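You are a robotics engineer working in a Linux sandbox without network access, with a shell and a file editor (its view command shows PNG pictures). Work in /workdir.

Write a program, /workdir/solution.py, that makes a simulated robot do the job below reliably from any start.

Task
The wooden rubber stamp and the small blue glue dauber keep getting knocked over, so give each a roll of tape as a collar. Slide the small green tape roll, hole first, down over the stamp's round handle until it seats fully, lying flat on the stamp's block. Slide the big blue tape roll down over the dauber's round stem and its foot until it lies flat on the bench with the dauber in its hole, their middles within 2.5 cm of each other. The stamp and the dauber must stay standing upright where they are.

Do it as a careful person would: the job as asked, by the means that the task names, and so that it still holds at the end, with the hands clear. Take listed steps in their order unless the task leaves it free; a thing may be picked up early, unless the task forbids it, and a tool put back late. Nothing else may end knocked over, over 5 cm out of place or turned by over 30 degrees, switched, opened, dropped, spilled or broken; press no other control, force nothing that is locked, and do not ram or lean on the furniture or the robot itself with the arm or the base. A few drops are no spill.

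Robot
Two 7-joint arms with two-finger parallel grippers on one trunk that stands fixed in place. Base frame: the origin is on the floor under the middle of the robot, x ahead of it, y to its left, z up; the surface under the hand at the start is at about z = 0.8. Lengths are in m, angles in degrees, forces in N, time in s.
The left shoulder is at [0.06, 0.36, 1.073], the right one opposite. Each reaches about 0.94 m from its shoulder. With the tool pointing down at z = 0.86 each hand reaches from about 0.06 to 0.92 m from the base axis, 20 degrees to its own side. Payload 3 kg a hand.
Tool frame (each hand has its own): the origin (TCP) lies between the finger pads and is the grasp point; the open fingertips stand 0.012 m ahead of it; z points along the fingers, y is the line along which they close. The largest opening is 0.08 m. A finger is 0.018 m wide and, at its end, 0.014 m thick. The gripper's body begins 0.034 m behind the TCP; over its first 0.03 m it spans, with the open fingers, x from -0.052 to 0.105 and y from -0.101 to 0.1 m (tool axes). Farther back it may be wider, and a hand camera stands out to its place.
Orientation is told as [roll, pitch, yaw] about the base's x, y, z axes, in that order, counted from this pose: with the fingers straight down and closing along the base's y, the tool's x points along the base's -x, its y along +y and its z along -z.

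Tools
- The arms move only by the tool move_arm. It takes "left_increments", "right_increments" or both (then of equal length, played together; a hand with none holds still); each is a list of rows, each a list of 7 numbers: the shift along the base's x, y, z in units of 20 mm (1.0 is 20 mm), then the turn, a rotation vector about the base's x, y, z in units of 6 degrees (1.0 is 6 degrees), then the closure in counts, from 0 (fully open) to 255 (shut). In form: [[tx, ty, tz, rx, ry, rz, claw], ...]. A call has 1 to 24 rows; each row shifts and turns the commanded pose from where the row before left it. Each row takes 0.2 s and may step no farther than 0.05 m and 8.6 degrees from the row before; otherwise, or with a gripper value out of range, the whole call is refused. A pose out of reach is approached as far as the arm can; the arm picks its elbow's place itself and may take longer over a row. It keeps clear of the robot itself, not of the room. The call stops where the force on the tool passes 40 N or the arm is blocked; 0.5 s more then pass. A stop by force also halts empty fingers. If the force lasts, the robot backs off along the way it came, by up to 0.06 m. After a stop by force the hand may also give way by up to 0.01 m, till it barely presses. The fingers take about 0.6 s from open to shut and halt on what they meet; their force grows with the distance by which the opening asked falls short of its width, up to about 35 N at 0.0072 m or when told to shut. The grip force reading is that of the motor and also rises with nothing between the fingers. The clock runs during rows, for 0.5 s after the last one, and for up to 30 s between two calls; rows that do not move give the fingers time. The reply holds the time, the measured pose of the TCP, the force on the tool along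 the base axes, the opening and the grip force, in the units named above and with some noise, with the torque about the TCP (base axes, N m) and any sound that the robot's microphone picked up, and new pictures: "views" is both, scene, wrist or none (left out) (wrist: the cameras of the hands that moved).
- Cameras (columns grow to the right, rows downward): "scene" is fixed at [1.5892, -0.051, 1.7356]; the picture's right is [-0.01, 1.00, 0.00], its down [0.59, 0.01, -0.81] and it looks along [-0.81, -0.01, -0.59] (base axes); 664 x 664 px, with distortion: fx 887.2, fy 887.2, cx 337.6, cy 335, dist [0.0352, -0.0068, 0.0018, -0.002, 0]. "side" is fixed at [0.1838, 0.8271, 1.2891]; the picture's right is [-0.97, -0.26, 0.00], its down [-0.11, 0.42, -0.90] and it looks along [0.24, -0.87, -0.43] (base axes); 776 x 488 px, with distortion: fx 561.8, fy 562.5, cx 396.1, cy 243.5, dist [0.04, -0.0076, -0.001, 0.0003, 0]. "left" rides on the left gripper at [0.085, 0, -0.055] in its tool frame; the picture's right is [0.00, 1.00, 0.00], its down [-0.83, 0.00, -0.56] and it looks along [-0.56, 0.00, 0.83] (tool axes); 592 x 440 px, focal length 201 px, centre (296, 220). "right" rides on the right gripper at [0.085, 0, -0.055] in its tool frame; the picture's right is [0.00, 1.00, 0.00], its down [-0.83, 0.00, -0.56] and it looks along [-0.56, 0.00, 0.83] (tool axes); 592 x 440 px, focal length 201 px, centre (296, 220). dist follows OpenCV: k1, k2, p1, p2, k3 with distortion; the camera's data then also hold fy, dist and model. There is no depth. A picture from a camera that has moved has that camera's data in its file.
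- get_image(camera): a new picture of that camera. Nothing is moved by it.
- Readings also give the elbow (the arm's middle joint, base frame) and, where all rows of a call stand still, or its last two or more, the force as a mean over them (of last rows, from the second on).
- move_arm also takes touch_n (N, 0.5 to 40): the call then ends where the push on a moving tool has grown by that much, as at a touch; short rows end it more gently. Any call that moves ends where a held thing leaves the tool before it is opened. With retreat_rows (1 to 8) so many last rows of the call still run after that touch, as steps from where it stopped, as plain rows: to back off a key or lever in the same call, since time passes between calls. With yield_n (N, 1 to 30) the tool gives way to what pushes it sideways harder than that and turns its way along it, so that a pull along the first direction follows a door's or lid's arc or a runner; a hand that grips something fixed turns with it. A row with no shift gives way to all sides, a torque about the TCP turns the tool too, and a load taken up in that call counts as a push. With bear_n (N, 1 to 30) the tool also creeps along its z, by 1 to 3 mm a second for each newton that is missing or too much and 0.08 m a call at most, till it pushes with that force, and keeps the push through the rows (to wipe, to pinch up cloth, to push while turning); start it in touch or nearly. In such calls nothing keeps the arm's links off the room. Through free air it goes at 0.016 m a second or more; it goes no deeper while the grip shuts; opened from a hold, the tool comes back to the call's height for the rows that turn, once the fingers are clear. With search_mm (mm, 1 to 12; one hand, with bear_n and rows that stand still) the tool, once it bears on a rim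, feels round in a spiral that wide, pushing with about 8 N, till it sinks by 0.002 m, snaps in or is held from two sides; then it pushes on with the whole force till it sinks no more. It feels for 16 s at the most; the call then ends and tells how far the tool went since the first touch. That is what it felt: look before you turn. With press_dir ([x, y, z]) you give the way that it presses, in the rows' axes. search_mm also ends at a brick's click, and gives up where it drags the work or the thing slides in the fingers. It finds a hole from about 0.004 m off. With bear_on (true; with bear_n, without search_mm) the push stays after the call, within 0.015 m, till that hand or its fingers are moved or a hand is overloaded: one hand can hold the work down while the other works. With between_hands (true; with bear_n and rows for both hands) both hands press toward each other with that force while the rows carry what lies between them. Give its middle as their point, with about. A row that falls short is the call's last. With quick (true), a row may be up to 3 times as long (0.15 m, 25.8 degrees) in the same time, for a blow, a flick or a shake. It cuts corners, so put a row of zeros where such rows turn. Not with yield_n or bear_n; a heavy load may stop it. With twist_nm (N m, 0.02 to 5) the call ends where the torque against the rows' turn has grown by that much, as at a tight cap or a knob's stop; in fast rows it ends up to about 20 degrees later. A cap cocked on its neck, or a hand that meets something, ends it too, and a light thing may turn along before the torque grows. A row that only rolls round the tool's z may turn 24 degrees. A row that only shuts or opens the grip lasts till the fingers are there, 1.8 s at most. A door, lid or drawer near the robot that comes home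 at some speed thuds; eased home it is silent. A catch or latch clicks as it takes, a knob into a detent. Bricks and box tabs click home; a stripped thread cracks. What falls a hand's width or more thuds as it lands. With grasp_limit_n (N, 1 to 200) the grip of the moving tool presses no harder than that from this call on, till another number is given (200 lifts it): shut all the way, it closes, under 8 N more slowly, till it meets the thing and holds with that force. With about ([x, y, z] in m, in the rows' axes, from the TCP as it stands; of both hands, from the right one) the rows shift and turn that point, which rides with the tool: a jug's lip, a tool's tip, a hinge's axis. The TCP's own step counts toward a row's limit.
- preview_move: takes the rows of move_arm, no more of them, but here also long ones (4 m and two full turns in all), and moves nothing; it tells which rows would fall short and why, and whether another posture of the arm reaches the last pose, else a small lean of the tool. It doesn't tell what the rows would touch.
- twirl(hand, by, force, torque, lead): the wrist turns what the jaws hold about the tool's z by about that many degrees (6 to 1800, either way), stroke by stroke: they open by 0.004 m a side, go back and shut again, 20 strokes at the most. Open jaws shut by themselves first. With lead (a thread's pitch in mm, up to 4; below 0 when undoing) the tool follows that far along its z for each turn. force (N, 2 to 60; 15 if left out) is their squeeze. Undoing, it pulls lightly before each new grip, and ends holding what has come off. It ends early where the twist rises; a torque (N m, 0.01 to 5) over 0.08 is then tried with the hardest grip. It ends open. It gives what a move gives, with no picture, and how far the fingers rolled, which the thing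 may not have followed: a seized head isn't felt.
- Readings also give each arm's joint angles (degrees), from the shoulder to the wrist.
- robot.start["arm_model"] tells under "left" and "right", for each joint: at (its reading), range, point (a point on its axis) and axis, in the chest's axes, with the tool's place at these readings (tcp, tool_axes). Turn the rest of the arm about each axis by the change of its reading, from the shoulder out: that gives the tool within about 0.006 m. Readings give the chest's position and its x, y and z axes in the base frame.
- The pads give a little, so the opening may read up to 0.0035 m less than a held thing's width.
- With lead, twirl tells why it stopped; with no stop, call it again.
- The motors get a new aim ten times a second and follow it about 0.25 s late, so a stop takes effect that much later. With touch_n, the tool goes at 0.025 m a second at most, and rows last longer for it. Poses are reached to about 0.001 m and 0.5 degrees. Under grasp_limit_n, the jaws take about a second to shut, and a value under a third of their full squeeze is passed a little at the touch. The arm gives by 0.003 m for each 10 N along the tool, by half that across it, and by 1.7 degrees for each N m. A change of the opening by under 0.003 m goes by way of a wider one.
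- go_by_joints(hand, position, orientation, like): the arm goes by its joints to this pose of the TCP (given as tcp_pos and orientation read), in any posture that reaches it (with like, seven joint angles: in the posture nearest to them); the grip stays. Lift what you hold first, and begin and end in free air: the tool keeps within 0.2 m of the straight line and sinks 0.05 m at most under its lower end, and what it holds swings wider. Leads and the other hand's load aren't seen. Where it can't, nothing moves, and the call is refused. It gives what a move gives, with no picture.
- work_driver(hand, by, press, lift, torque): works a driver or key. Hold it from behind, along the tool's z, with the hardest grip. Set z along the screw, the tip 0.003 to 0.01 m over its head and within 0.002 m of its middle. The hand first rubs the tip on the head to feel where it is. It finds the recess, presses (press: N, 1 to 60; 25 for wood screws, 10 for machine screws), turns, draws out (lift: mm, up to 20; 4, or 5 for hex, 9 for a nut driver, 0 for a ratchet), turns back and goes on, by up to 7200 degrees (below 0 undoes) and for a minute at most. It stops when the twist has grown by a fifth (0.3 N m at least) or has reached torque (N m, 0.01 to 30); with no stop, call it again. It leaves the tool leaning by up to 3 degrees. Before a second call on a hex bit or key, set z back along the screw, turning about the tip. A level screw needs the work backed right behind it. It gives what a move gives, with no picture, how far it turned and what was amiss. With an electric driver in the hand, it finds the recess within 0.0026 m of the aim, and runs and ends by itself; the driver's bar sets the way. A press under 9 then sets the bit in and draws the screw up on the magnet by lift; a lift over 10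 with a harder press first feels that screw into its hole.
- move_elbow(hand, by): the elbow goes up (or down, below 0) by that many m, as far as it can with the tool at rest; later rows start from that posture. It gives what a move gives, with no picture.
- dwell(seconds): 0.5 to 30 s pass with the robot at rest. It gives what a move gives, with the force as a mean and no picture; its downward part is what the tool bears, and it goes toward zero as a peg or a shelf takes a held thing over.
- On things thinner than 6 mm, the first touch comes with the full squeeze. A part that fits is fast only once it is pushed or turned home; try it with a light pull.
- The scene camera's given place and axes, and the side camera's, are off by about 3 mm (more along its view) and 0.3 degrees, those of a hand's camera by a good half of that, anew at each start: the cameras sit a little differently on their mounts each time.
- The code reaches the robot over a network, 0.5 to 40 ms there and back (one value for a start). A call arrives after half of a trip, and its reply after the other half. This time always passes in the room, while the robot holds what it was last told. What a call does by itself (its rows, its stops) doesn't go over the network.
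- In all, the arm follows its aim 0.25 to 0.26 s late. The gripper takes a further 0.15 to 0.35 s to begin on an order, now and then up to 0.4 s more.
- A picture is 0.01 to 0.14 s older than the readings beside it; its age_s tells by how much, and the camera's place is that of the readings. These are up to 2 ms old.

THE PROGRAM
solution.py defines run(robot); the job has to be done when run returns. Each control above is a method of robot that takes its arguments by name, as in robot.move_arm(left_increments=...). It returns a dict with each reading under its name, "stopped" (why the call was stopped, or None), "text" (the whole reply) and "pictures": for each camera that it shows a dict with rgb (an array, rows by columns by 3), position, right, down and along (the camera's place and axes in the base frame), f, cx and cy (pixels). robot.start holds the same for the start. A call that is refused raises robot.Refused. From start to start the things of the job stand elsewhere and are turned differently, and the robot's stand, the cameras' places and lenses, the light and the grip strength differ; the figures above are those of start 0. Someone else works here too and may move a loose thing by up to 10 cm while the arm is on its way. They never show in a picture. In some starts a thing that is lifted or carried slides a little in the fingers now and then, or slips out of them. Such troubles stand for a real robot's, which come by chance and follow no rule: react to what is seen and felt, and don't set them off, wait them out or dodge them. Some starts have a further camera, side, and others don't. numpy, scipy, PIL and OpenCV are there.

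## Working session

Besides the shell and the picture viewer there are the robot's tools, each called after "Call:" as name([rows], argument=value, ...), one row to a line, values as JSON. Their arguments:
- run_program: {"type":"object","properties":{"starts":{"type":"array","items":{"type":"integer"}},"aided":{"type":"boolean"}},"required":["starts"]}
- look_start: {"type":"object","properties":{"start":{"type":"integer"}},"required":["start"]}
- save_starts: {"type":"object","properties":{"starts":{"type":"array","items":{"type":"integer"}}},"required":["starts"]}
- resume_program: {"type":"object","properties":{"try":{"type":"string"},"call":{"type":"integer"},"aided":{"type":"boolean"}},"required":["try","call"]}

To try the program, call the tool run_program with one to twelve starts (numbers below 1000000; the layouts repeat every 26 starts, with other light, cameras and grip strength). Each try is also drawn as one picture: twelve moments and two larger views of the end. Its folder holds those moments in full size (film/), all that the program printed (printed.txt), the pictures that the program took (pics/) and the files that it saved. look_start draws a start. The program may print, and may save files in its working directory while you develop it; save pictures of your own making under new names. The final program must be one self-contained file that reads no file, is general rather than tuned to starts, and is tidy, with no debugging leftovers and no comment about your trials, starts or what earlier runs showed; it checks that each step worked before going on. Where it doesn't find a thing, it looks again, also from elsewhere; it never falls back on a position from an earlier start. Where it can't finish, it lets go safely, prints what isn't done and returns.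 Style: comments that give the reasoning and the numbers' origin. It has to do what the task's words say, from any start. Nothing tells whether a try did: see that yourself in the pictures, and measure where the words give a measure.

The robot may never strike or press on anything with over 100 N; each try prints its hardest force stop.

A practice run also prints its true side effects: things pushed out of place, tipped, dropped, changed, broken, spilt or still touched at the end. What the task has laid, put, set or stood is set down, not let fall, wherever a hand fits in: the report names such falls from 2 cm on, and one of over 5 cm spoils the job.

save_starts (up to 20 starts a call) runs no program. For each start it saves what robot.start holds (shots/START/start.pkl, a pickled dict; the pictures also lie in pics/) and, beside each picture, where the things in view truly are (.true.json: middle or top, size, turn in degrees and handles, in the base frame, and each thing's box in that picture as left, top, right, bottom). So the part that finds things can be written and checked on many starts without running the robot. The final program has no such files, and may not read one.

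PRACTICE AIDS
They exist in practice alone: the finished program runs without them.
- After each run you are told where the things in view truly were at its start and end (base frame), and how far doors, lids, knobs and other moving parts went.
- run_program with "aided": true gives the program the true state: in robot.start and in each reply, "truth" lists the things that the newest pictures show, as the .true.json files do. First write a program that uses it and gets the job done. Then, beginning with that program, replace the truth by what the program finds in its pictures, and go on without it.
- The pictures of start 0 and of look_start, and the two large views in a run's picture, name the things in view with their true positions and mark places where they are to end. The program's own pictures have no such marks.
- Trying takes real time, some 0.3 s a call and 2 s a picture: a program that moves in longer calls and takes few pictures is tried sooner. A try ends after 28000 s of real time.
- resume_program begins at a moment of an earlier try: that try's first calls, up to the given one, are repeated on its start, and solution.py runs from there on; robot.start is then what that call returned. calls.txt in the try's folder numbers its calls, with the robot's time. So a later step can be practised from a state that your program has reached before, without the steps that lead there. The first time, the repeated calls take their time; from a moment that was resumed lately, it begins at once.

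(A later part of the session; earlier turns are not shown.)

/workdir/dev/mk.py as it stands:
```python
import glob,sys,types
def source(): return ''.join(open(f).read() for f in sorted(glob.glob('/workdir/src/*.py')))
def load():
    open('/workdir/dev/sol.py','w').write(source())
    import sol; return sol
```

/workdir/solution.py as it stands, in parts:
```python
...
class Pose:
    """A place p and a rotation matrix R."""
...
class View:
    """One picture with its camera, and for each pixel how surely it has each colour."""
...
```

Call:
run_program(starts=[26015,26016,26017,26018,26019,26021,26022,26023,26024,26025,26000,26001])

```text
start 26015: the program ran to its end; ended at 104 s after 61 calls; force stops 0; side effects: none; picture: runs/026_start26015/film.png
truly, at the start (base frame, m): insulating tape middle [0.518, -0.181, 0.809], turned -168.0 degrees; rubber stamp middle [0.681, -0.29, 0.839], turned 161.0 degrees; masking tape middle [0.592, 0.349, 0.812], turned -92.0 degrees; cork pad middle [0.765, 0.191, 0.811], turned -90.0 degrees; blue glue dauber middle [0.491, -0.018, 0.826], turned -90.0 degrees; grooved pine coaster middle [0.755, 0.331, 0.806], turned -82.0 degrees; cork pad middle [0.766, 0.189, 0.808], turned -93.0 degrees; cork pad middle [0.765, 0.192, 0.805], turned -88.0 degrees; green cork tray middle [0.765, 0.191, 0.809], turned -90.0 degrees; pine blank middle [0.772, -0.077, 0.834], turned -88.0 degrees; pine blank middle [0.771, -0.077, 0.822], turned -88.0 degrees; pine blank middle [0.772, -0.077, 0.81], turned -90.0 degrees; press platen middle [0.851, -0.393, 0.946], slid to -0.0 (shut 0.0, open 0.07); pine blank middle [0.769, 0.038, 0.834], turned -89.0 degrees; grooved pine coaster middle [0.75, 0.466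, 0.806], turned -96.0 degrees; pine blank middle [0.77, 0.04, 0.822], turned -91.0 degrees
truly, at the end (base frame, m): insulating tape middle [0.681, -0.292, 0.826], turned -85.0 degrees; rubber stamp middle [0.681, -0.29, 0.839], turned 161.0 degrees; masking tape middle [0.496, -0.012, 0.812], turned -145.0 degrees
truly, parts that move: press platen slides from 0 (shut) to 70 (open) mm: -0 at the start, -0 to -0 on the way, -0 at the end; clamp pad slides from 0 (shut) to 30 (open) mm: -0 at the start, -0 to -0 on the way, -0 at the end; fittings drawer slides from 0 (shut) to 340 (open) mm: 0 at the start, 0 to 0 on the way, 0 at the end; packing drawer slides from 0 (shut) to 340 (open) mm: 0 at the start, 0 to 0 on the way, 0 at the end; transfer pusher slides from 0 (shut) to 122 (open) mm: -0 at the start, -0 to -0 on the way, -0 at the end; tools drawer slides from 0 (shut) to 340 (open) mm: 0 at the start, 0 to 0 on the way, 0 at the end; stock drawer slides from 0 (shut) to 340 (open) mm: 0 at the start, 0 to 0 on the way, 0 at the end
Done: the green tape roll around the rubber stamp.
Done: the blue tape roll around the glue dauber.

start 26016: the program ran to its end; ended at 103 s after 61 calls; force stops 0; side effects: none; picture: runs/026_start26016/film.png
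truly, at the start (base frame, m): insulating tape middle [0.824, -0.322, 0.809], turned 111.0 degrees; rubber stamp middle [0.764, -0.024, 0.839], turned 171.0 degrees; masking tape middle [0.47, 0.251, 0.812], turned 134.0 degrees; steel bench top top [0.893, 0.151, 0.8], turned -45.0 degrees; cork pad middle [0.692, 0.248, 0.811], turned -45.0 degrees; cork pad middle [0.694, 0.247, 0.808], turned -48.0 degrees; cork pad middle [0.692, 0.249, 0.805], turned -43.0 degrees; green cork tray middle [0.692, 0.248, 0.809], turned -45.0 degrees; pine blank middle [0.803, 0.143, 0.834], turned -44.0 degrees; grooved pine coaster middle [0.586, 0.34, 0.806], turned -37.0 degrees; pine blank middle [0.803, 0.145, 0.822], turned -45.0 degrees; pine blank middle [0.804, 0.143, 0.81], turned -43.0 degrees; sanding block middle [0.692, 0.425, 0.815], turned -35.0 degrees; blue parts box middle [0.844, 0.103, 0.822], turned -45.0 degrees; green feed lever middle [0.89, 0.402, 0.883], turned to -25.0 degrees (shut -25.0, open 25.0); cork glue pot middle [0.907, 0.215, 0.815], turned -45.0 degrees
truly, at the end (base frame, m): insulating tape middle [0.764, -0.023, 0.826], turned 157.0 degrees; rubber stamp middle [0.764, -0.024, 0.839], turned 171.0 degrees; masking tape middle [0.748, -0.16, 0.812], turned 119.0 degrees; steel bench top top [0.893, 0.151, 0.8], turned -45.0 degrees
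truly, parts that move: green feed lever turns from -25 (shut) to 25 (open) degrees: -25 at the start, -25 to -25 on the way, -25 at the end; fittings drawer slides from 0 (shut) to 340 (open) mm: 0 at the start, 0 to 0 on the way, 0 at the end; clamp pad slides from 0 (shut) to 30 (open) mm: -0 at the start, -0 to -0 on the way, -0 at the end; packing drawer slides from 0 (shut) to 340 (open) mm: 0 at the start, 0 to 0 on the way, 0 at the end; press platen slides from 0 (shut) to 70 (open) mm: -0 at the start, -0 to -0 on the way, -0 at the end; tools drawer slides from 0 (shut) to 340 (open) mm: 0 at the start, 0 to 0 on the way, 0 at the end; stock drawer slides from 0 (shut) to 340 (open) mm: 0 at the start, 0 to 0 on the way, 0 at the end
Done: the green tape roll around the rubber stamp.
Done: the blue tape roll around the glue dauber.

start 26017: the program ran to its end; ended at 122 s after 69 calls; force stops 0; side effects: none; picture: runs/026_start26017/film.png
truly, at the start (base frame, m): insulating tape middle [0.629, -0.374, 0.809], turned 76.0 degrees; rubber stamp middle [0.709, -0.263, 0.839], turned 14.0 degrees; masking tape middle [0.468, 0.087, 0.812], turned 55.0 degrees; steel bench top top [0.788, -0.075, 0.8], turned -90.0 degrees; press platen middle [0.801, -0.443, 0.946], slid to -0.0 (shut 0.0, open 0.07); clamp pad middle [0.677, -0.534, 0.83], slid to -0.0 (shut 0.0, open 0.03); cork pad middle [0.715, 0.107, 0.811], turned -90.0 degrees; cork pad middle [0.716, 0.105, 0.808], turned -93.0 degrees; cork pad middle [0.715, 0.108, 0.805], turned -88.0 degrees; green cork tray middle [0.715, 0.107, 0.809], turned -90.0 degrees; grooved pine coaster middle [0.705, 0.247, 0.806], turned -82.0 degrees; pine blank middle [0.722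, -0.161, 0.834], turned -88.0 degrees; pine blank middle [0.719, -0.046, 0.834], turned -89.0 degrees; pine blank middle [0.721, -0.161, 0.822], turned -88.0 degrees; pine blank middle [0.722, -0.161, 0.81], turned -90.0 degrees; pine blank middle [0.72, -0.044, 0.822], turned -91.0 degrees
truly, at the end (base frame, m): insulating tape middle [0.709, -0.263, 0.826], turned 77.0 degrees; rubber stamp middle [0.709, -0.263, 0.839], turned 14.0 degrees; masking tape middle [0.538, -0.039, 0.812], turned 26.0 degrees; steel bench top top [0.788, -0.075, 0.8], turned -90.0 degrees
truly, parts that move: press platen slides from 0 (shut) to 70 (open) mm: -0 at the start, -0 to -0 on the way, -0 at the end; clamp pad slides from 0 (shut) to 30 (open) mm: -0 at the start, -0 to -0 on the way, -0 at the end; fittings drawer slides from 0 (shut) to 340 (open) mm: 0 at the start, 0 to 0 on the way, 0 at the end; packing drawer slides from 0 (shut) to 340 (open) mm: 0 at the start, 0 to 0 on the way, 0 at the end; black vacuum lever turns from -25 (shut) to 25 (open) degrees: -25 at the start, -25 to -25 on the way, -25 at the end; yellow clamp lever turns from -25 (shut) to 25 (open) degrees: -25 at the start, -25 to -25 on the way, -25 at the end; tools drawer slides from 0 (shut) to 340 (open) mm: 0 at the start, 0 to 0 on the way, 0 at the end; stock drawer slides from 0 (shut) to 340 (open) mm: 0 at the start, 0 to 0 on the way, 0 at the end
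Setback: the green tape roll has moved under the hand.
Done: the green tape roll around the rubber stamp.
Done: the blue tape roll around the glue dauber.

start 26018: the program ran to its end; ended at 153 s after 80 calls; force stops 0; side effects: none; picture: runs/026_start26018/film.png
truly, at the start (base frame, m): insulating tape middle [0.525, -0.172, 0.809], turned -64.0 degrees; rubber stamp middle [0.84, -0.079, 0.839], turned 145.0 degrees; masking tape middle [0.406, 0.361, 0.812], turned -90.0 degrees; steel bench top top [0.688, 0.125, 0.8], turned -90.0 degrees; press platen middle [0.701, -0.243, 0.946], slid to -0.0 (shut 0.0, open 0.07); cork pad middle [0.615, 0.348, 0.811], turned -90.0 degrees; cork pad middle [0.616, 0.346, 0.808], turned -93.0 degrees; pine blank middle [0.619, 0.195, 0.834], turned -89.0 degrees; cork pad middle [0.615, 0.349, 0.805], turned -88.0 degrees; green cork tray middle [0.615, 0.348, 0.809], turned -90.0 degrees; clamp pad middle [0.577, -0.334, 0.83], slid to -0.0 (shut 0.0, open 0.03); pine blank middle [0.62, 0.197, 0.822], turned -90.0 degrees; pine blank middle [0.62, 0.195, 0.81], turned -88.0 degrees; grooved pine coaster middle [0.719, -0.364, 0.864], turned -90.0 degrees; grooved pine coaster middle [0.605, 0.488, 0.806], turned -82.0 degrees; blue parts box middle [0.62, 0.138, 0.822], turned -90.0 degrees
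truly, at the end (base frame, m): insulating tape middle [0.839, -0.078, 0.826], turned -76.0 degrees; rubber stamp middle [0.84, -0.079, 0.839], turned 145.0 degrees; masking tape middle [0.324, 0.108, 0.812], turned -43.0 degrees; steel bench top top [0.688, 0.125, 0.8], turned -90.0 degrees
truly, parts that move: press platen slides from 0 (shut) to 70 (open) mm: -0 at the start, -0 to -0 on the way, -0 at the end; clamp pad slides from 0 (shut) to 30 (open) mm: -0 at the start, -0 to -0 on the way, -0 at the end; black vacuum lever turns from -25 (shut) to 25 (open) degrees: -25 at the start, -25 to -25 on the way, -25 at the end; yellow clamp lever turns from -25 (shut) to 25 (open) degrees: -25 at the start, -25 to -25 on the way, -25 at the end; fittings drawer slides from 0 (shut) to 340 (open) mm: 0 at the start, 0 to 0 on the way, 0 at the end; transfer pusher slides from 0 (shut) to 122 (open) mm: -0 at the start, -0 to -0 on the way, -0 at the end; packing drawer slides from 0 (shut) to 340 (open) mm: 0 at the start, 0 to 0 on the way, 0 at the end; red press lever turns from -25 (shut) to 25 (open) degrees: -25 at the start, -25 to -25 on the way, -25 at the end
Setback: the green tape roll is not where it was seen.
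Setback: the rubber stamp stands 24 mm from where it was seen.
Done: the green tape roll around the rubber stamp.
Done: the blue tape roll around the glue dauber.

start 26019: the program ran to its end; ended at 247 s after 183 calls; force stops 0; side effects: none; picture: runs/026_start26019/film.png
truly, at the start (base frame, m): insulating tape middle [0.419, -0.465, 0.809], turned 127.0 degrees; rubber stamp middle [0.573, -0.371, 0.839], turned 89.0 degrees; masking tape middle [0.407, 0.051, 0.812], turned -174.0 degrees; steel bench top top [0.738, -0.075, 0.8], turned -90.0 degrees; pine blank middle [0.669, -0.054, 0.834], turned -89.0 degrees; pine blank middle [0.67, -0.052, 0.822], turned -90.0 degrees; pine blank middle [0.67, -0.054, 0.81], turned -88.0 degrees; blue glue dauber middle [0.44, -0.265, 0.826], turned -90.0 degrees; cork pad middle [0.665, 0.099, 0.811], turned -90.0 degrees; cork pad middle [0.666, 0.097, 0.808], turned -93.0 degrees; cork pad middle [0.665, 0.1, 0.805], turned -88.0 degrees; green cork tray middle [0.665, 0.099, 0.809], turned -90.0 degrees; blue parts box middle [0.67, -0.111, 0.822], turned -90.0 degrees; pine blank middle [0.672, -0.169, 0.834], turned -88.0 degrees; pine blank middle [0.671, -0.169, 0.822], turned -88.0 degrees; pine blank middle [0.672, -0.169, 0.81], turned -90.0 degrees
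truly, at the end (base frame, m): insulating tape middle [0.47, -0.158, 0.809], turned -145.0 degrees; rubber stamp middle [0.573, -0.371, 0.839], turned 89.0 degrees; masking tape middle [0.44, -0.272, 0.812], turned 99.0 degrees; steel bench top top [0.738, -0.075, 0.8], turned -90.0 degrees
truly, parts that move: clamp pad slides from 0 (shut) to 30 (open) mm: -0 at the start, -0 to -0 on the way, -0 at the end; fittings drawer slides from 0 (shut) to 340 (open) mm: 0 at the start, 0 to 0 on the way, 0 at the end; press platen slides from 0 (shut) to 70 (open) mm: -0 at the start, -0 to -0 on the way, -0 at the end; packing drawer slides from 0 (shut) to 340 (open) mm: 0 at the start, 0 to 0 on the way, 0 at the end; transfer pusher slides from 0 (shut) to 122 (open) mm: -0 at the start, -0 to -0 on the way, -0 at the end; tools drawer slides from 0 (shut) to 340 (open) mm: 0 at the start, 0 to 0 on the way, 0 at the end
Setback: the rubber stamp is not where it was seen.
Setback: the rubber stamp is not where it was seen.
Setback: the rubber stamp is not where it was seen.
Setback: the rubber stamp is not where it was seen.
Setback: the rubber stamp is not where it was seen.
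Setback: the rubber stamp is not where it was seen.
Setback: the rubber stamp is not where it was seen.
Setback: the rubber stamp is not where it was seen.
Setback: the rubber stamp is not where it was seen.
Setback: the rubber stamp is not where it was seen.
Setback: the rubber stamp is not where it was seen.
Setback: the rubber stamp is not where it was seen.
NOT DONE: the green tape roll around the rubber stamp.
Done: the blue tape roll around the glue dauber.

start 26021: the program ran to its end; ended at 108 s after 62 calls; force stops 0; side effects: none; picture: runs/026_start26021/film.png
truly, at the start (base frame, m): insulating tape middle [0.35, -0.352, 0.809], turned -115.0 degrees; rubber stamp middle [0.89, -0.353, 0.839], turned 90.0 degrees; masking tape middle [0.408, 0.263, 0.812], turned -15.0 degrees; steel bench top top [0.738, -0.125, 0.8], turned -90.0 degrees; blue glue dauber middle [0.409, -0.087, 0.826], turned -90.0 degrees; press platen middle [0.751, -0.493, 0.946], slid to -0.0 (shut 0.0, open 0.07); cork pad middle [0.665, 0.048, 0.811], turned -90.0 degrees; clamp pad middle [0.627, -0.584, 0.83], slid to -0.0 (shut 0.0, open 0.03); cork pad middle [0.666, 0.046, 0.808], turned -93.0 degrees; cork pad middle [0.665, 0.049, 0.805], turned -88.0 degrees; green cork tray middle [0.665, 0.048, 0.809], turned -90.0 degrees; pine blank middle [0.669, -0.105, 0.834], turned -89.0 degrees; pine blank middle [0.67, -0.103, 0.822], turned -90.0 degrees; pine blank middle [0.672, -0.22, 0.834], turned -88.0 degrees; grooved pine coaster middle [0.655, 0.188, 0.806], turned -82.0 degrees; pine blank middle [0.67, -0.105, 0.81], turned -88.0 degrees
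truly, at the end (base frame, m): insulating tape middle [0.891, -0.352, 0.826], turned -3.0 degrees; rubber stamp middle [0.89, -0.353, 0.839], turned 90.0 degrees; masking tape middle [0.416, -0.09, 0.812], turned -56.0 degrees; steel bench top top [0.738, -0.125, 0.8], turned -90.0 degrees
truly, parts that move: press platen slides from 0 (shut) to 70 (open) mm: -0 at the start, -0 to -0 on the way, -0 at the end; clamp pad slides from 0 (shut) to 30 (open) mm: -0 at the start, -0 to -0 on the way, -0 at the end; fittings drawer slides from 0 (shut) to 340 (open) mm: 0 at the start, 0 to 0 on the way, 0 at the end; packing drawer slides from 0 (shut) to 340 (open) mm: 0 at the start, 0 to 0 on the way, 0 at the end; black vacuum lever turns from -25 (shut) to 25 (open) degrees: -25 at the start, -25 to -25 on the way, -25 at the end; yellow clamp lever turns from -25 (shut) to 25 (open) degrees: -25 at the start, -25 to -25 on the way, -25 at the end; red press lever turns from -25 (shut) to 25 (open) degrees: -25 at the start, -25 to -25 on the way, -25 at the end; tools drawer slides from 0 (shut) to 340 (open) mm: 0 at the start, 0 to 0 on the way, 0 at the end
Done: the green tape roll around the rubber stamp.
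Done: the blue tape roll around the glue dauber.

start 26022: the program ran to its end; ended at 109 s after 62 calls; force stops 0; side effects: none; picture: runs/026_start26022/film.png
truly, at the start (base frame, m): insulating tape middle [0.502, -0.008, 0.809], turned 157.0 degrees; rubber stamp middle [0.584, -0.409, 0.839], turned 9.0 degrees; masking tape middle [0.405, 0.237, 0.812], turned 35.0 degrees; steel bench top top [0.738, 0.025, 0.8], turned -90.0 degrees; cork pad middle [0.665, 0.196, 0.811], turned -90.0 degrees; cork pad middle [0.666, 0.194, 0.808], turned -93.0 degrees; cork pad middle [0.665, 0.197, 0.805], turned -88.0 degrees; green cork tray middle [0.665, 0.196, 0.809], turned -90.0 degrees; grooved pine coaster middle [0.655, 0.336, 0.806], turned -82.0 degrees; press platen middle [0.751, -0.343, 0.946], slid to -0.0 (shut 0.0, open 0.07); pine blank middle [0.669, 0.043, 0.834], turned -89.0 degrees; sanding block middle [0.79, 0.321, 0.815], turned -80.0 degrees; clamp pad middle [0.627, -0.434, 0.83], slid to -0.0 (shut 0.0, open 0.03); pine blank middle [0.67, 0.045, 0.822], turned -91.0 degrees; pine blank middle [0.67, 0.043, 0.81], turned -88.0 degrees; blue glue dauber middle [0.506, 0.087, 0.826], turned -90.0 degrees
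truly, at the end (base frame, m): insulating tape middle [0.582, -0.41, 0.826], turned 123.0 degrees; rubber stamp middle [0.584, -0.409, 0.839], turned 9.0 degrees; masking tape middle [0.499, 0.087, 0.812], turned 6.0 degrees; steel bench top top [0.738, 0.025, 0.8], turned -90.0 degrees
truly, parts that move: press platen slides from 0 (shut) to 70 (open) mm: -0 at the start, -0 to -0 on the way, -0 at the end; clamp pad slides from 0 (shut) to 30 (open) mm: -0 at the start, -0 to -0 on the way, -0 at the end; fittings drawer slides from 0 (shut) to 340 (open) mm: 0 at the start, 0 to 0 on the way, 0 at the end; transfer pusher slides from 0 (shut) to 122 (open) mm: -0 at the start, -0 to -0 on the way, -0 at the end; tools drawer slides from 0 (shut) to 340 (open) mm: 0 at the start, 0 to 0 on the way, 0 at the end
Done: the green tape roll around the rubber stamp.
Done: the blue tape roll around the glue dauber.

start 26023: the program ran to its end; ended at 186 s after 131 calls; force stops 0; side effects: none; picture: runs/026_start26023/film.png
truly, at the start (base frame, m): insulating tape middle [0.508, -0.185, 0.809], turned -48.0 degrees; rubber stamp middle [0.858, -0.133, 0.839], turned 45.0 degrees; masking tape middle [0.41, 0.33, 0.812], turned 166.0 degrees; steel bench top top [0.788, -0.025, 0.8], turned -90.0 degrees; cork pad middle [0.715, 0.184, 0.811], turned -90.0 degrees; cork pad middle [0.716, 0.182, 0.808], turned -93.0 degrees; cork pad middle [0.715, 0.185, 0.805], turned -88.0 degrees; green cork tray middle [0.715, 0.184, 0.809], turned -90.0 degrees; grooved pine coaster middle [0.705, 0.324, 0.806], turned -82.0 degrees; pine blank middle [0.719, 0.031, 0.834], turned -89.0 degrees; pine blank middle [0.72, 0.033, 0.822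], turned -91.0 degrees; pine blank middle [0.72, 0.031, 0.81], turned -88.0 degrees; sanding block middle [0.84, 0.309, 0.815], turned -80.0 degrees; blue glue dauber middle [0.492, -0.003, 0.826], turned -90.0 degrees; grooved pine coaster middle [0.7, 0.459, 0.806], turned -96.0 degrees; pine blank middle [0.722, -0.084, 0.834], turned -88.0 degrees
truly, at the end (base frame, m): insulating tape middle [0.857, -0.131, 0.826], turned 72.0 degrees; rubber stamp middle [0.858, -0.133, 0.839], turned 44.0 degrees; masking tape middle [0.5, -0.007, 0.812], turned 137.0 degrees; steel bench top top [0.788, -0.025, 0.8], turned -90.0 degrees
truly, parts that move: press platen slides from 0 (shut) to 70 (open) mm: -0 at the start, -0 to -0 on the way, -0 at the end; fittings drawer slides from 0 (shut) to 340 (open) mm: 0 at the start, 0 to 0 on the way, 0 at the end; clamp pad slides from 0 (shut) to 30 (open) mm: -0 at the start, -0 to -0 on the way, -0 at the end; packing drawer slides from 0 (shut) to 340 (open) mm: 0 at the start, 0 to 0 on the way, 0 at the end; black vacuum lever turns from -25 (shut) to 25 (open) degrees: -25 at the start, -25 to -25 on the way, -25 at the end; yellow clamp lever turns from -25 (shut) to 25 (open) degrees: -25 at the start, -25 to -25 on the way, -25 at the end; red press lever turns from -25 (shut) to 25 (open) degrees: -25 at the start, -25 to -25 on the way, -25 at the end; blue transfer lever turns from -25 (shut) to 25 (open) degrees: -25 at the start, -25 to -25 on the way, -25 at the end
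Setback: the green tape roll has moved under the hand.
Setback: the blue tape roll has slipped out of the fingers.
Setback: the blue tape roll has slipped out of the fingers.
Setback: the blue tape roll has slipped out of the fingers.
Setback: the blue tape roll has slipped out of the fingers.
Done: the green tape roll around the rubber stamp.
Done: the blue tape roll around the glue dauber.

start 26024: the program ran to its end; ended at 114 s after 63 calls; force stops 0; side effects: none; picture: runs/026_start26024/film.png
truly, at the start (base frame, m): insulating tape middle [0.334, -0.273, 0.809], turned 174.0 degrees; rubber stamp middle [0.615, -0.261, 0.839], turned 141.0 degrees; masking tape middle [0.465, 0.474, 0.812], turned 120.0 degrees; steel bench top top [0.738, 0.025, 0.8], turned -90.0 degrees; press platen middle [0.751, -0.343, 0.946], slid to -0.0 (shut 0.0, open 0.07); clamp pad middle [0.627, -0.434, 0.83], slid to -0.0 (shut 0.0, open 0.03); cork pad middle [0.665, 0.243, 0.811], turned -90.0 degrees; cork pad middle [0.666, 0.241, 0.808], turned -93.0 degrees; cork pad middle [0.665, 0.244, 0.805], turned -88.0 degrees; grooved pine coaster middle [0.769, -0.465, 0.864], turned -90.0 degrees; pine blank middle [0.669, 0.09, 0.834], turned -89.0 degrees; green cork tray middle [0.665, 0.243, 0.809], turned -90.0 degrees; pine blank middle [0.67, 0.092, 0.822], turned -91.0 degrees; pine blank middle [0.67, 0.09, 0.81], turned -88.0 degrees; pine blank middle [0.672, -0.025, 0.834], turned -88.0 degrees; grooved pine coaster middle [0.655, 0.383, 0.806], turned -82.0 degrees
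truly, at the end (base frame, m): insulating tape middle [0.615, -0.261, 0.826], turned -31.0 degrees; rubber stamp middle [0.615, -0.261, 0.839], turned 141.0 degrees; masking tape middle [0.471, -0.019, 0.812], turned 36.0 degrees; steel bench top top [0.738, 0.025, 0.8], turned -90.0 degrees
truly, parts that move: press platen slides from 0 (shut) to 70 (open) mm: -0 at the start, -0 to -0 on the way, -0 at the end; clamp pad slides from 0 (shut) to 30 (open) mm: -0 at the start, -0 to -0 on the way, -0 at the end; transfer pusher slides from 0 (shut) to 122 (open) mm: -0 at the start, -0 to -0 on the way, -0 at the end; fittings drawer slides from 0 (shut) to 340 (open) mm: 0 at the start, 0 to 0 on the way, 0 at the end; black vacuum lever turns from -25 (shut) to 25 (open) degrees: -25 at the start, -25 to -25 on the way, -25 at the end; packing drawer slides from 0 (shut) to 340 (open) mm: 0 at the start, 0 to 0 on the way, 0 at the end; tools drawer slides from 0 (shut) to 340 (open) mm: 0 at the start, 0 to 0 on the way, 0 at the end; stock drawer slides from 0 (shut) to 340 (open) mm: 0 at the start, 0 to 0 on the way, 0 at the end
Done: the green tape roll around the rubber stamp.
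Done: the blue tape roll around the glue dauber.

start 26025: the program ran to its end; ended at 103 s after 61 calls; force stops 0; side effects: none; picture: runs/026_start26025/film.png
truly, at the start (base frame, m): insulating tape middle [0.575, -0.305, 0.809], turned 122.0 degrees; rubber stamp middle [0.695, -0.316, 0.839], turned 45.0 degrees; masking tape middle [0.489, 0.197, 0.812], turned -134.0 degrees; steel bench top top [0.788, -0.075, 0.8], turned -90.0 degrees; blue glue dauber middle [0.448, -0.164, 0.826], turned -90.0 degrees; cork pad middle [0.715, 0.092, 0.811], turned -90.0 degrees; cork pad middle [0.716, 0.09, 0.808], turned -93.0 degrees; pine blank middle [0.719, -0.061, 0.834], turned -89.0 degrees; cork pad middle [0.715, 0.093, 0.805], turned -88.0 degrees; green cork tray middle [0.715, 0.092, 0.809], turned -90.0 degrees; pine blank middle [0.72, -0.059, 0.822], turned -91.0 degrees; pine blank middle [0.72, -0.061, 0.81], turned -88.0 degrees; pine blank middle [0.722, -0.176, 0.834], turned -88.0 degrees; tools drawer middle [0.507, 0.207, 0.675], slid to 0.0 (shut 0.0, open 0.34); pine blank middle [0.721, -0.176, 0.822], turned -88.0 degrees; grooved pine coaster middle [0.705, 0.232, 0.806], turned -82.0 degrees
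truly, at the end (base frame, m): insulating tape middle [0.692, -0.313, 0.826], turned -97.0 degrees; rubber stamp middle [0.695, -0.316, 0.839], turned 45.0 degrees; masking tape middle [0.454, -0.168, 0.812], turned 100.0 degrees; steel bench top top [0.788, -0.075, 0.8], turned -90.0 degrees
truly, parts that move: tools drawer slides from 0 (shut) to 340 (open) mm: 0 at the start, 0 to 0 on the way, 0 at the end; press platen slides from 0 (shut) to 70 (open) mm: -0 at the start, -0 to -0 on the way, -0 at the end; fittings drawer slides from 0 (shut) to 340 (open) mm: 0 at the start, 0 to 0 on the way, 0 at the end; clamp pad slides from 0 (shut) to 30 (open) mm: -0 at the start, -0 to -0 on the way, -0 at the end; packing drawer slides from 0 (shut) to 340 (open) mm: 0 at the start, 0 to 0 on the way, 0 at the end; black vacuum lever turns from -25 (shut) to 25 (open) degrees: -25 at the start, -25 to -25 on the way, -25 at the end; stock drawer slides from 0 (shut) to 340 (open) mm: 0 at the start, 0 to 0 on the way, 0 at the end
Done: the green tape roll around the rubber stamp.
Done: the blue tape roll around the glue dauber.

start 26000: the program ran to its end; ended at 130 s after 74 calls; force stops 0; side effects: none; picture: runs/026_start26000/film.png
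truly, at the start (base frame, m): insulating tape middle [0.525, -0.312, 0.809], turned -166.0 degrees; rubber stamp middle [0.816, -0.335, 0.839], turned 179.0 degrees; masking tape middle [0.431, 0.301, 0.812], turned 124.0 degrees; steel bench top top [0.688, -0.075, 0.8], turned -90.0 degrees; pine blank middle [0.635, -0.038, 0.834], turned -89.0 degrees; pine blank middle [0.636, -0.036, 0.822], turned -90.0 degrees; pine blank middle [0.636, -0.038, 0.81], turned -88.0 degrees; blue glue dauber middle [0.427, -0.314, 0.826], turned -90.0 degrees; cork pad middle [0.631, 0.115, 0.811], turned -90.0 degrees; cork pad middle [0.632, 0.113, 0.808], turned -93.0 degrees; cork pad middle [0.631, 0.116, 0.805], turned -88.0 degrees; green cork tray middle [0.631, 0.115, 0.809], turned -90.0 degrees; press platen middle [0.701, -0.443, 0.946], slid to -0.0 (shut 0.0, open 0.07); blue parts box middle [0.636, -0.095, 0.822], turned -90.0 degrees; pine blank middle [0.638, -0.153, 0.834], turned -88.0 degrees; pine blank middle [0.637, -0.153, 0.822], turned -88.0 degrees
truly, at the end (base frame, m): insulating tape middle [0.815, -0.334, 0.826], turned -141.0 degrees; rubber stamp middle [0.816, -0.335, 0.839], turned 179.0 degrees; masking tape middle [0.433, -0.318, 0.812], turned 69.0 degrees; steel bench top top [0.688, -0.075, 0.8], turned -90.0 degrees
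truly, parts that move: press platen slides from 0 (shut) to 70 (open) mm: -0 at the start, -0 to -0 on the way, -0 at the end; clamp pad slides from 0 (shut) to 30 (open) mm: -0 at the start, -0 to -0 on the way, -0 at the end; black vacuum lever turns from -25 (shut) to 25 (open) degrees: -25 at the start, -25 to -25 on the way, -25 at the end; yellow clamp lever turns from -25 (shut) to 25 (open) degrees: -25 at the start, -25 to -25 on the way, -25 at the end; red press lever turns from -25 (shut) to 25 (open) degrees: -25 at the start, -25 to -25 on the way, -25 at the end; tools drawer slides from 0 (shut) to 340 (open) mm: 0 at the start, 0 to 0 on the way, 0 at the end; stock drawer slides from 0 (shut) to 340 (open) mm: 0 at the start, 0 to 0 on the way, 0 at the end
Setback: the blue tape roll is not where it was seen.
Done: the green tape roll around the rubber stamp.
Done: the blue tape roll around the glue dauber.

start 26001: the program ran to its end; ended at 98 s after 60 calls; force stops 0; side effects: none; picture: runs/026_start26001/film.png
truly, at the start (base frame, m): insulating tape middle [0.439, -0.233, 0.809], turned -81.0 degrees; rubber stamp middle [0.514, -0.382, 0.839], turned 127.0 degrees; masking tape middle [0.451, 0.078, 0.812], turned -154.0 degrees; steel bench top top [0.688, -0.075, 0.8], turned -90.0 degrees; pine blank middle [0.619, -0.038, 0.834], turned -89.0 degrees; pine blank middle [0.62, -0.036, 0.822], turned -90.0 degrees; press platen middle [0.701, -0.443, 0.946], slid to -0.0 (shut 0.0, open 0.07); pine blank middle [0.62, -0.038, 0.81], turned -88.0 degrees; pine blank middle [0.622, -0.153, 0.834], turned -88.0 degrees; blue parts box middle [0.62, -0.095, 0.822], turned -90.0 degrees; clamp pad middle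 [0.577, -0.534, 0.83], slid to -0.0 (shut 0.0, open 0.03); pine blank middle [0.621, -0.153, 0.822], turned -88.0 degrees; pine blank middle [0.622, -0.153, 0.81], turned -90.0 degrees; blue glue dauber middle [0.36, -0.282, 0.826], turned -90.0 degrees; cork pad middle [0.615, 0.115, 0.811], turned -90.0 degrees; cork pad middle [0.616, 0.113, 0.808], turned -93.0 degrees
truly, at the end (base frame, m): insulating tape middle [0.514, -0.382, 0.826], turned 10.0 degrees; rubber stamp middle [0.514, -0.382, 0.839], turned 127.0 degrees; masking tape middle [0.367, -0.283, 0.812], turned 149.0 degrees; steel bench top top [0.688, -0.075, 0.8], turned -90.0 degrees
truly, parts that move: press platen slides from 0 (shut) to 70 (open) mm: -0 at the start, -0 to -0 on the way, -0 at the end; clamp pad slides from 0 (shut) to 30 (open) mm: -0 at the start, -0 to -0 on the way, -0 at the end; fittings drawer slides from 0 (shut) to 340 (open) mm: 0 at the start, 0 to 0 on the way, 0 at the end; transfer pusher slides from 0 (shut) to 122 (open) mm: -0 at the start, -0 to -0 on the way, -0 at the end; tools drawer slides from 0 (shut) to 340 (open) mm: 0 at the start, 0 to 0 on the way, 0 at the end
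Done: the green tape roll around the rubber stamp.
Done: the blue tape roll around the glue dauber.
```

View /workdir/runs/025_start219/film.png

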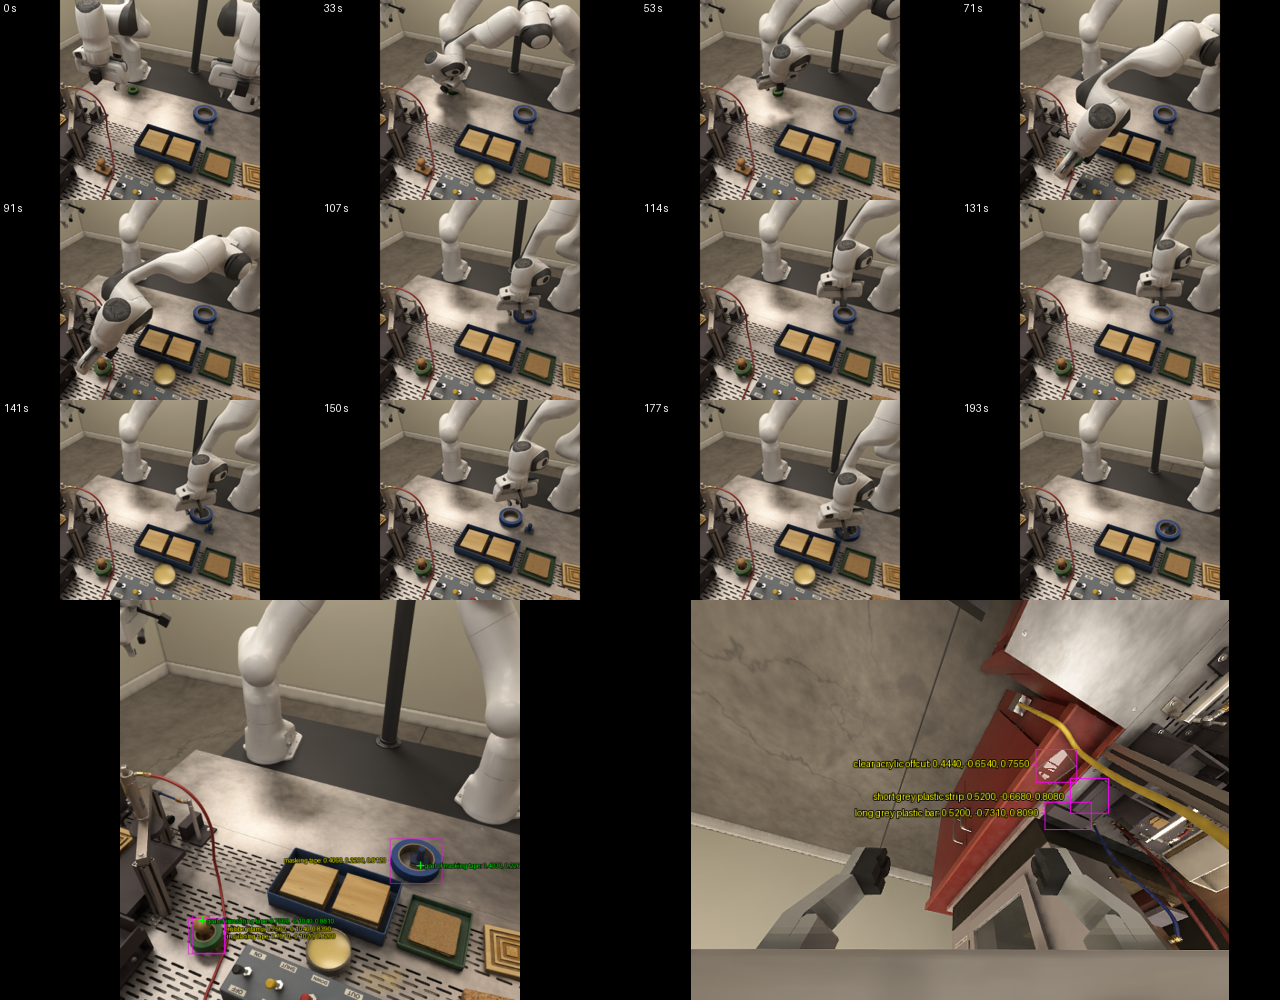

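```bash
cd /workdir && ls runs/026_start26019/pics/*.png | sed 's/.*\///' | head -24 | tr '\n' ' '; echo; ls runs/026_start26018/pics/*.png | sed 's/.*\///' | head -24 | tr '\n' ' '; cat runs/026_start26019/pics/$(ls runs/026_start26019/pics | grep json | sed -n 9p) | tr -d ' \n' | cut -c1-600
python3 - <<'EOF'
import glob,cv2,numpy as np
F=sorted(glob.glob('/workdir/runs/026_start26019/pics/*.png')); F=[f for f in F if '/000' not in f]
G=[f for f in F if 'right' in f]; S=[f for f in F if 'scene' in f]
print(G[3:7],S[0])
im=[cv2.imread(f) for f in (G[3],G[4],G[6])]+[cv2.resize(cv2.imread(S[0]),(592,440))]
cv2.imwrite('/workdir/dev/s.jpg',np.vstack([np.hstack(im[:2]),np.hstack(im[2:])]))
EOF
```

```text
000_left.png 000_right.png 000_scene.png 000_side.png 008_right.png 010_right.png 013_right.png 017_right.png 020_right.png 021_scene.png 022_right.png 023_left.png 024_side.png 025_right.png 027_right.png 028_scene.png 029_right.png 030_left.png 031_side.png 032_right.png 034_right.png 035_scene.png 036_right.png 037_left.png 
000_left.png 000_right.png 000_scene.png 000_side.png 008_left.png 011_left.png 013_scene.png 014_right.png 015_left.png 016_side.png 020_left.png 023_left.png 025_left.png 030_left.png 033_left.png 034_left.png 036_left.png 039_left.png 041_left.png 043_left.png 051_left.png 057_left.png 059_left.png 062_left.png {"position":[0.557,-0.3198,1.0173],"right":[-0.9434,-0.3316,-0.0138],"down":[-0.3205,0.9211,-0.2209],"along":[0.0859,-0.204,-0.9752],"f":201.3,"cx":296.0,"cy":220.0,"age_s":0.017}
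['/workdir/runs/026_start26019/pics/017_right.png', '/workdir/runs/026_start26019/pics/020_right.png', '/workdir/runs/026_start26019/pics/022_right.png', '/workdir/runs/026_start26019/pics/025_right.png'] /workdir/runs/026_start26019/pics/021_scene.png
```

View /workdir/dev/s.jpg

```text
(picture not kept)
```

```bash
cd /workdir/dev && md5sum ../solution.py ../final_v4.py && cat > v1.py <<'EOF'
from mk import *
sol=load(); globals().update({k:v for k,v in vars(sol).items() if not k.startswith('__')})
import json,glob
def pic(f):
    p=json.load(open(f[:-4]+'.json')); p['rgb']=cv2.imread(f)[...,::-1].copy(); return p
def tool_of(p):
    A=np.array([p[k] for k in('right','down','along')]).T; B=np.array([[0,1,0],[-.829,0,-.559],[-.559,0,.829]]).T
    u,_,vt=np.linalg.svd(A@B.T); R=u@vt; return Pose(p['position']-R@[.085,0,-.055],R)
if __name__=='__main__':
    rows=[]
    for f in ('026_start26019/pics/020_right.png','026_start26018/pics/033_left.png','026_start26018/pics/036_left.png'):
        p=pic('../runs/'+f); v=View('right',p); c=np.s_[160:260,246:346]
        rows.append(cv2.resize(np.hstack([p['rgb'][c][...,::-1],np.dstack([v.colour['wood'][c]*255]*3).astype(np.uint8)]),None,fx=4,fy=4,interpolation=0))
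        print(f,'clipped share',(p['rgb'].max(2)>250).mean().round(2)); print(p['rgb'][180:230:5,300].tolist())
    cv2.imwrite('s.jpg',np.vstack(rows))
EOF
python3 v1.py
```

```text
a87cd0b2544240b64f4cc37e81c7f277  ../solution.py
a87cd0b2544240b64f4cc37e81c7f277  ../final_v4.py
026_start26019/pics/020_right.png clipped share 0.55
[[252, 252, 166], [255, 255, 184], [255, 255, 208], [255, 255, 191], [254, 252, 167], [255, 233, 149], [249, 188, 121], [182, 138, 98], [213, 163, 117], [252, 194, 134]]
026_start26018/pics/033_left.png clipped share 0.0
[[122, 120, 118], [128, 127, 124], [64, 62, 61], [118, 115, 112], [30, 29, 27], [117, 115, 112], [107, 105, 103], [113, 110, 108], [92, 84, 82], [150, 85, 83]]
026_start26018/pics/036_left.png clipped share 0.0
[[170, 133, 92], [171, 133, 87], [157, 119, 75], [122, 90, 53], [107, 83, 58], [98, 73, 47], [111, 84, 58], [134, 105, 77], [150, 117, 85], [134, 125, 116]]
```

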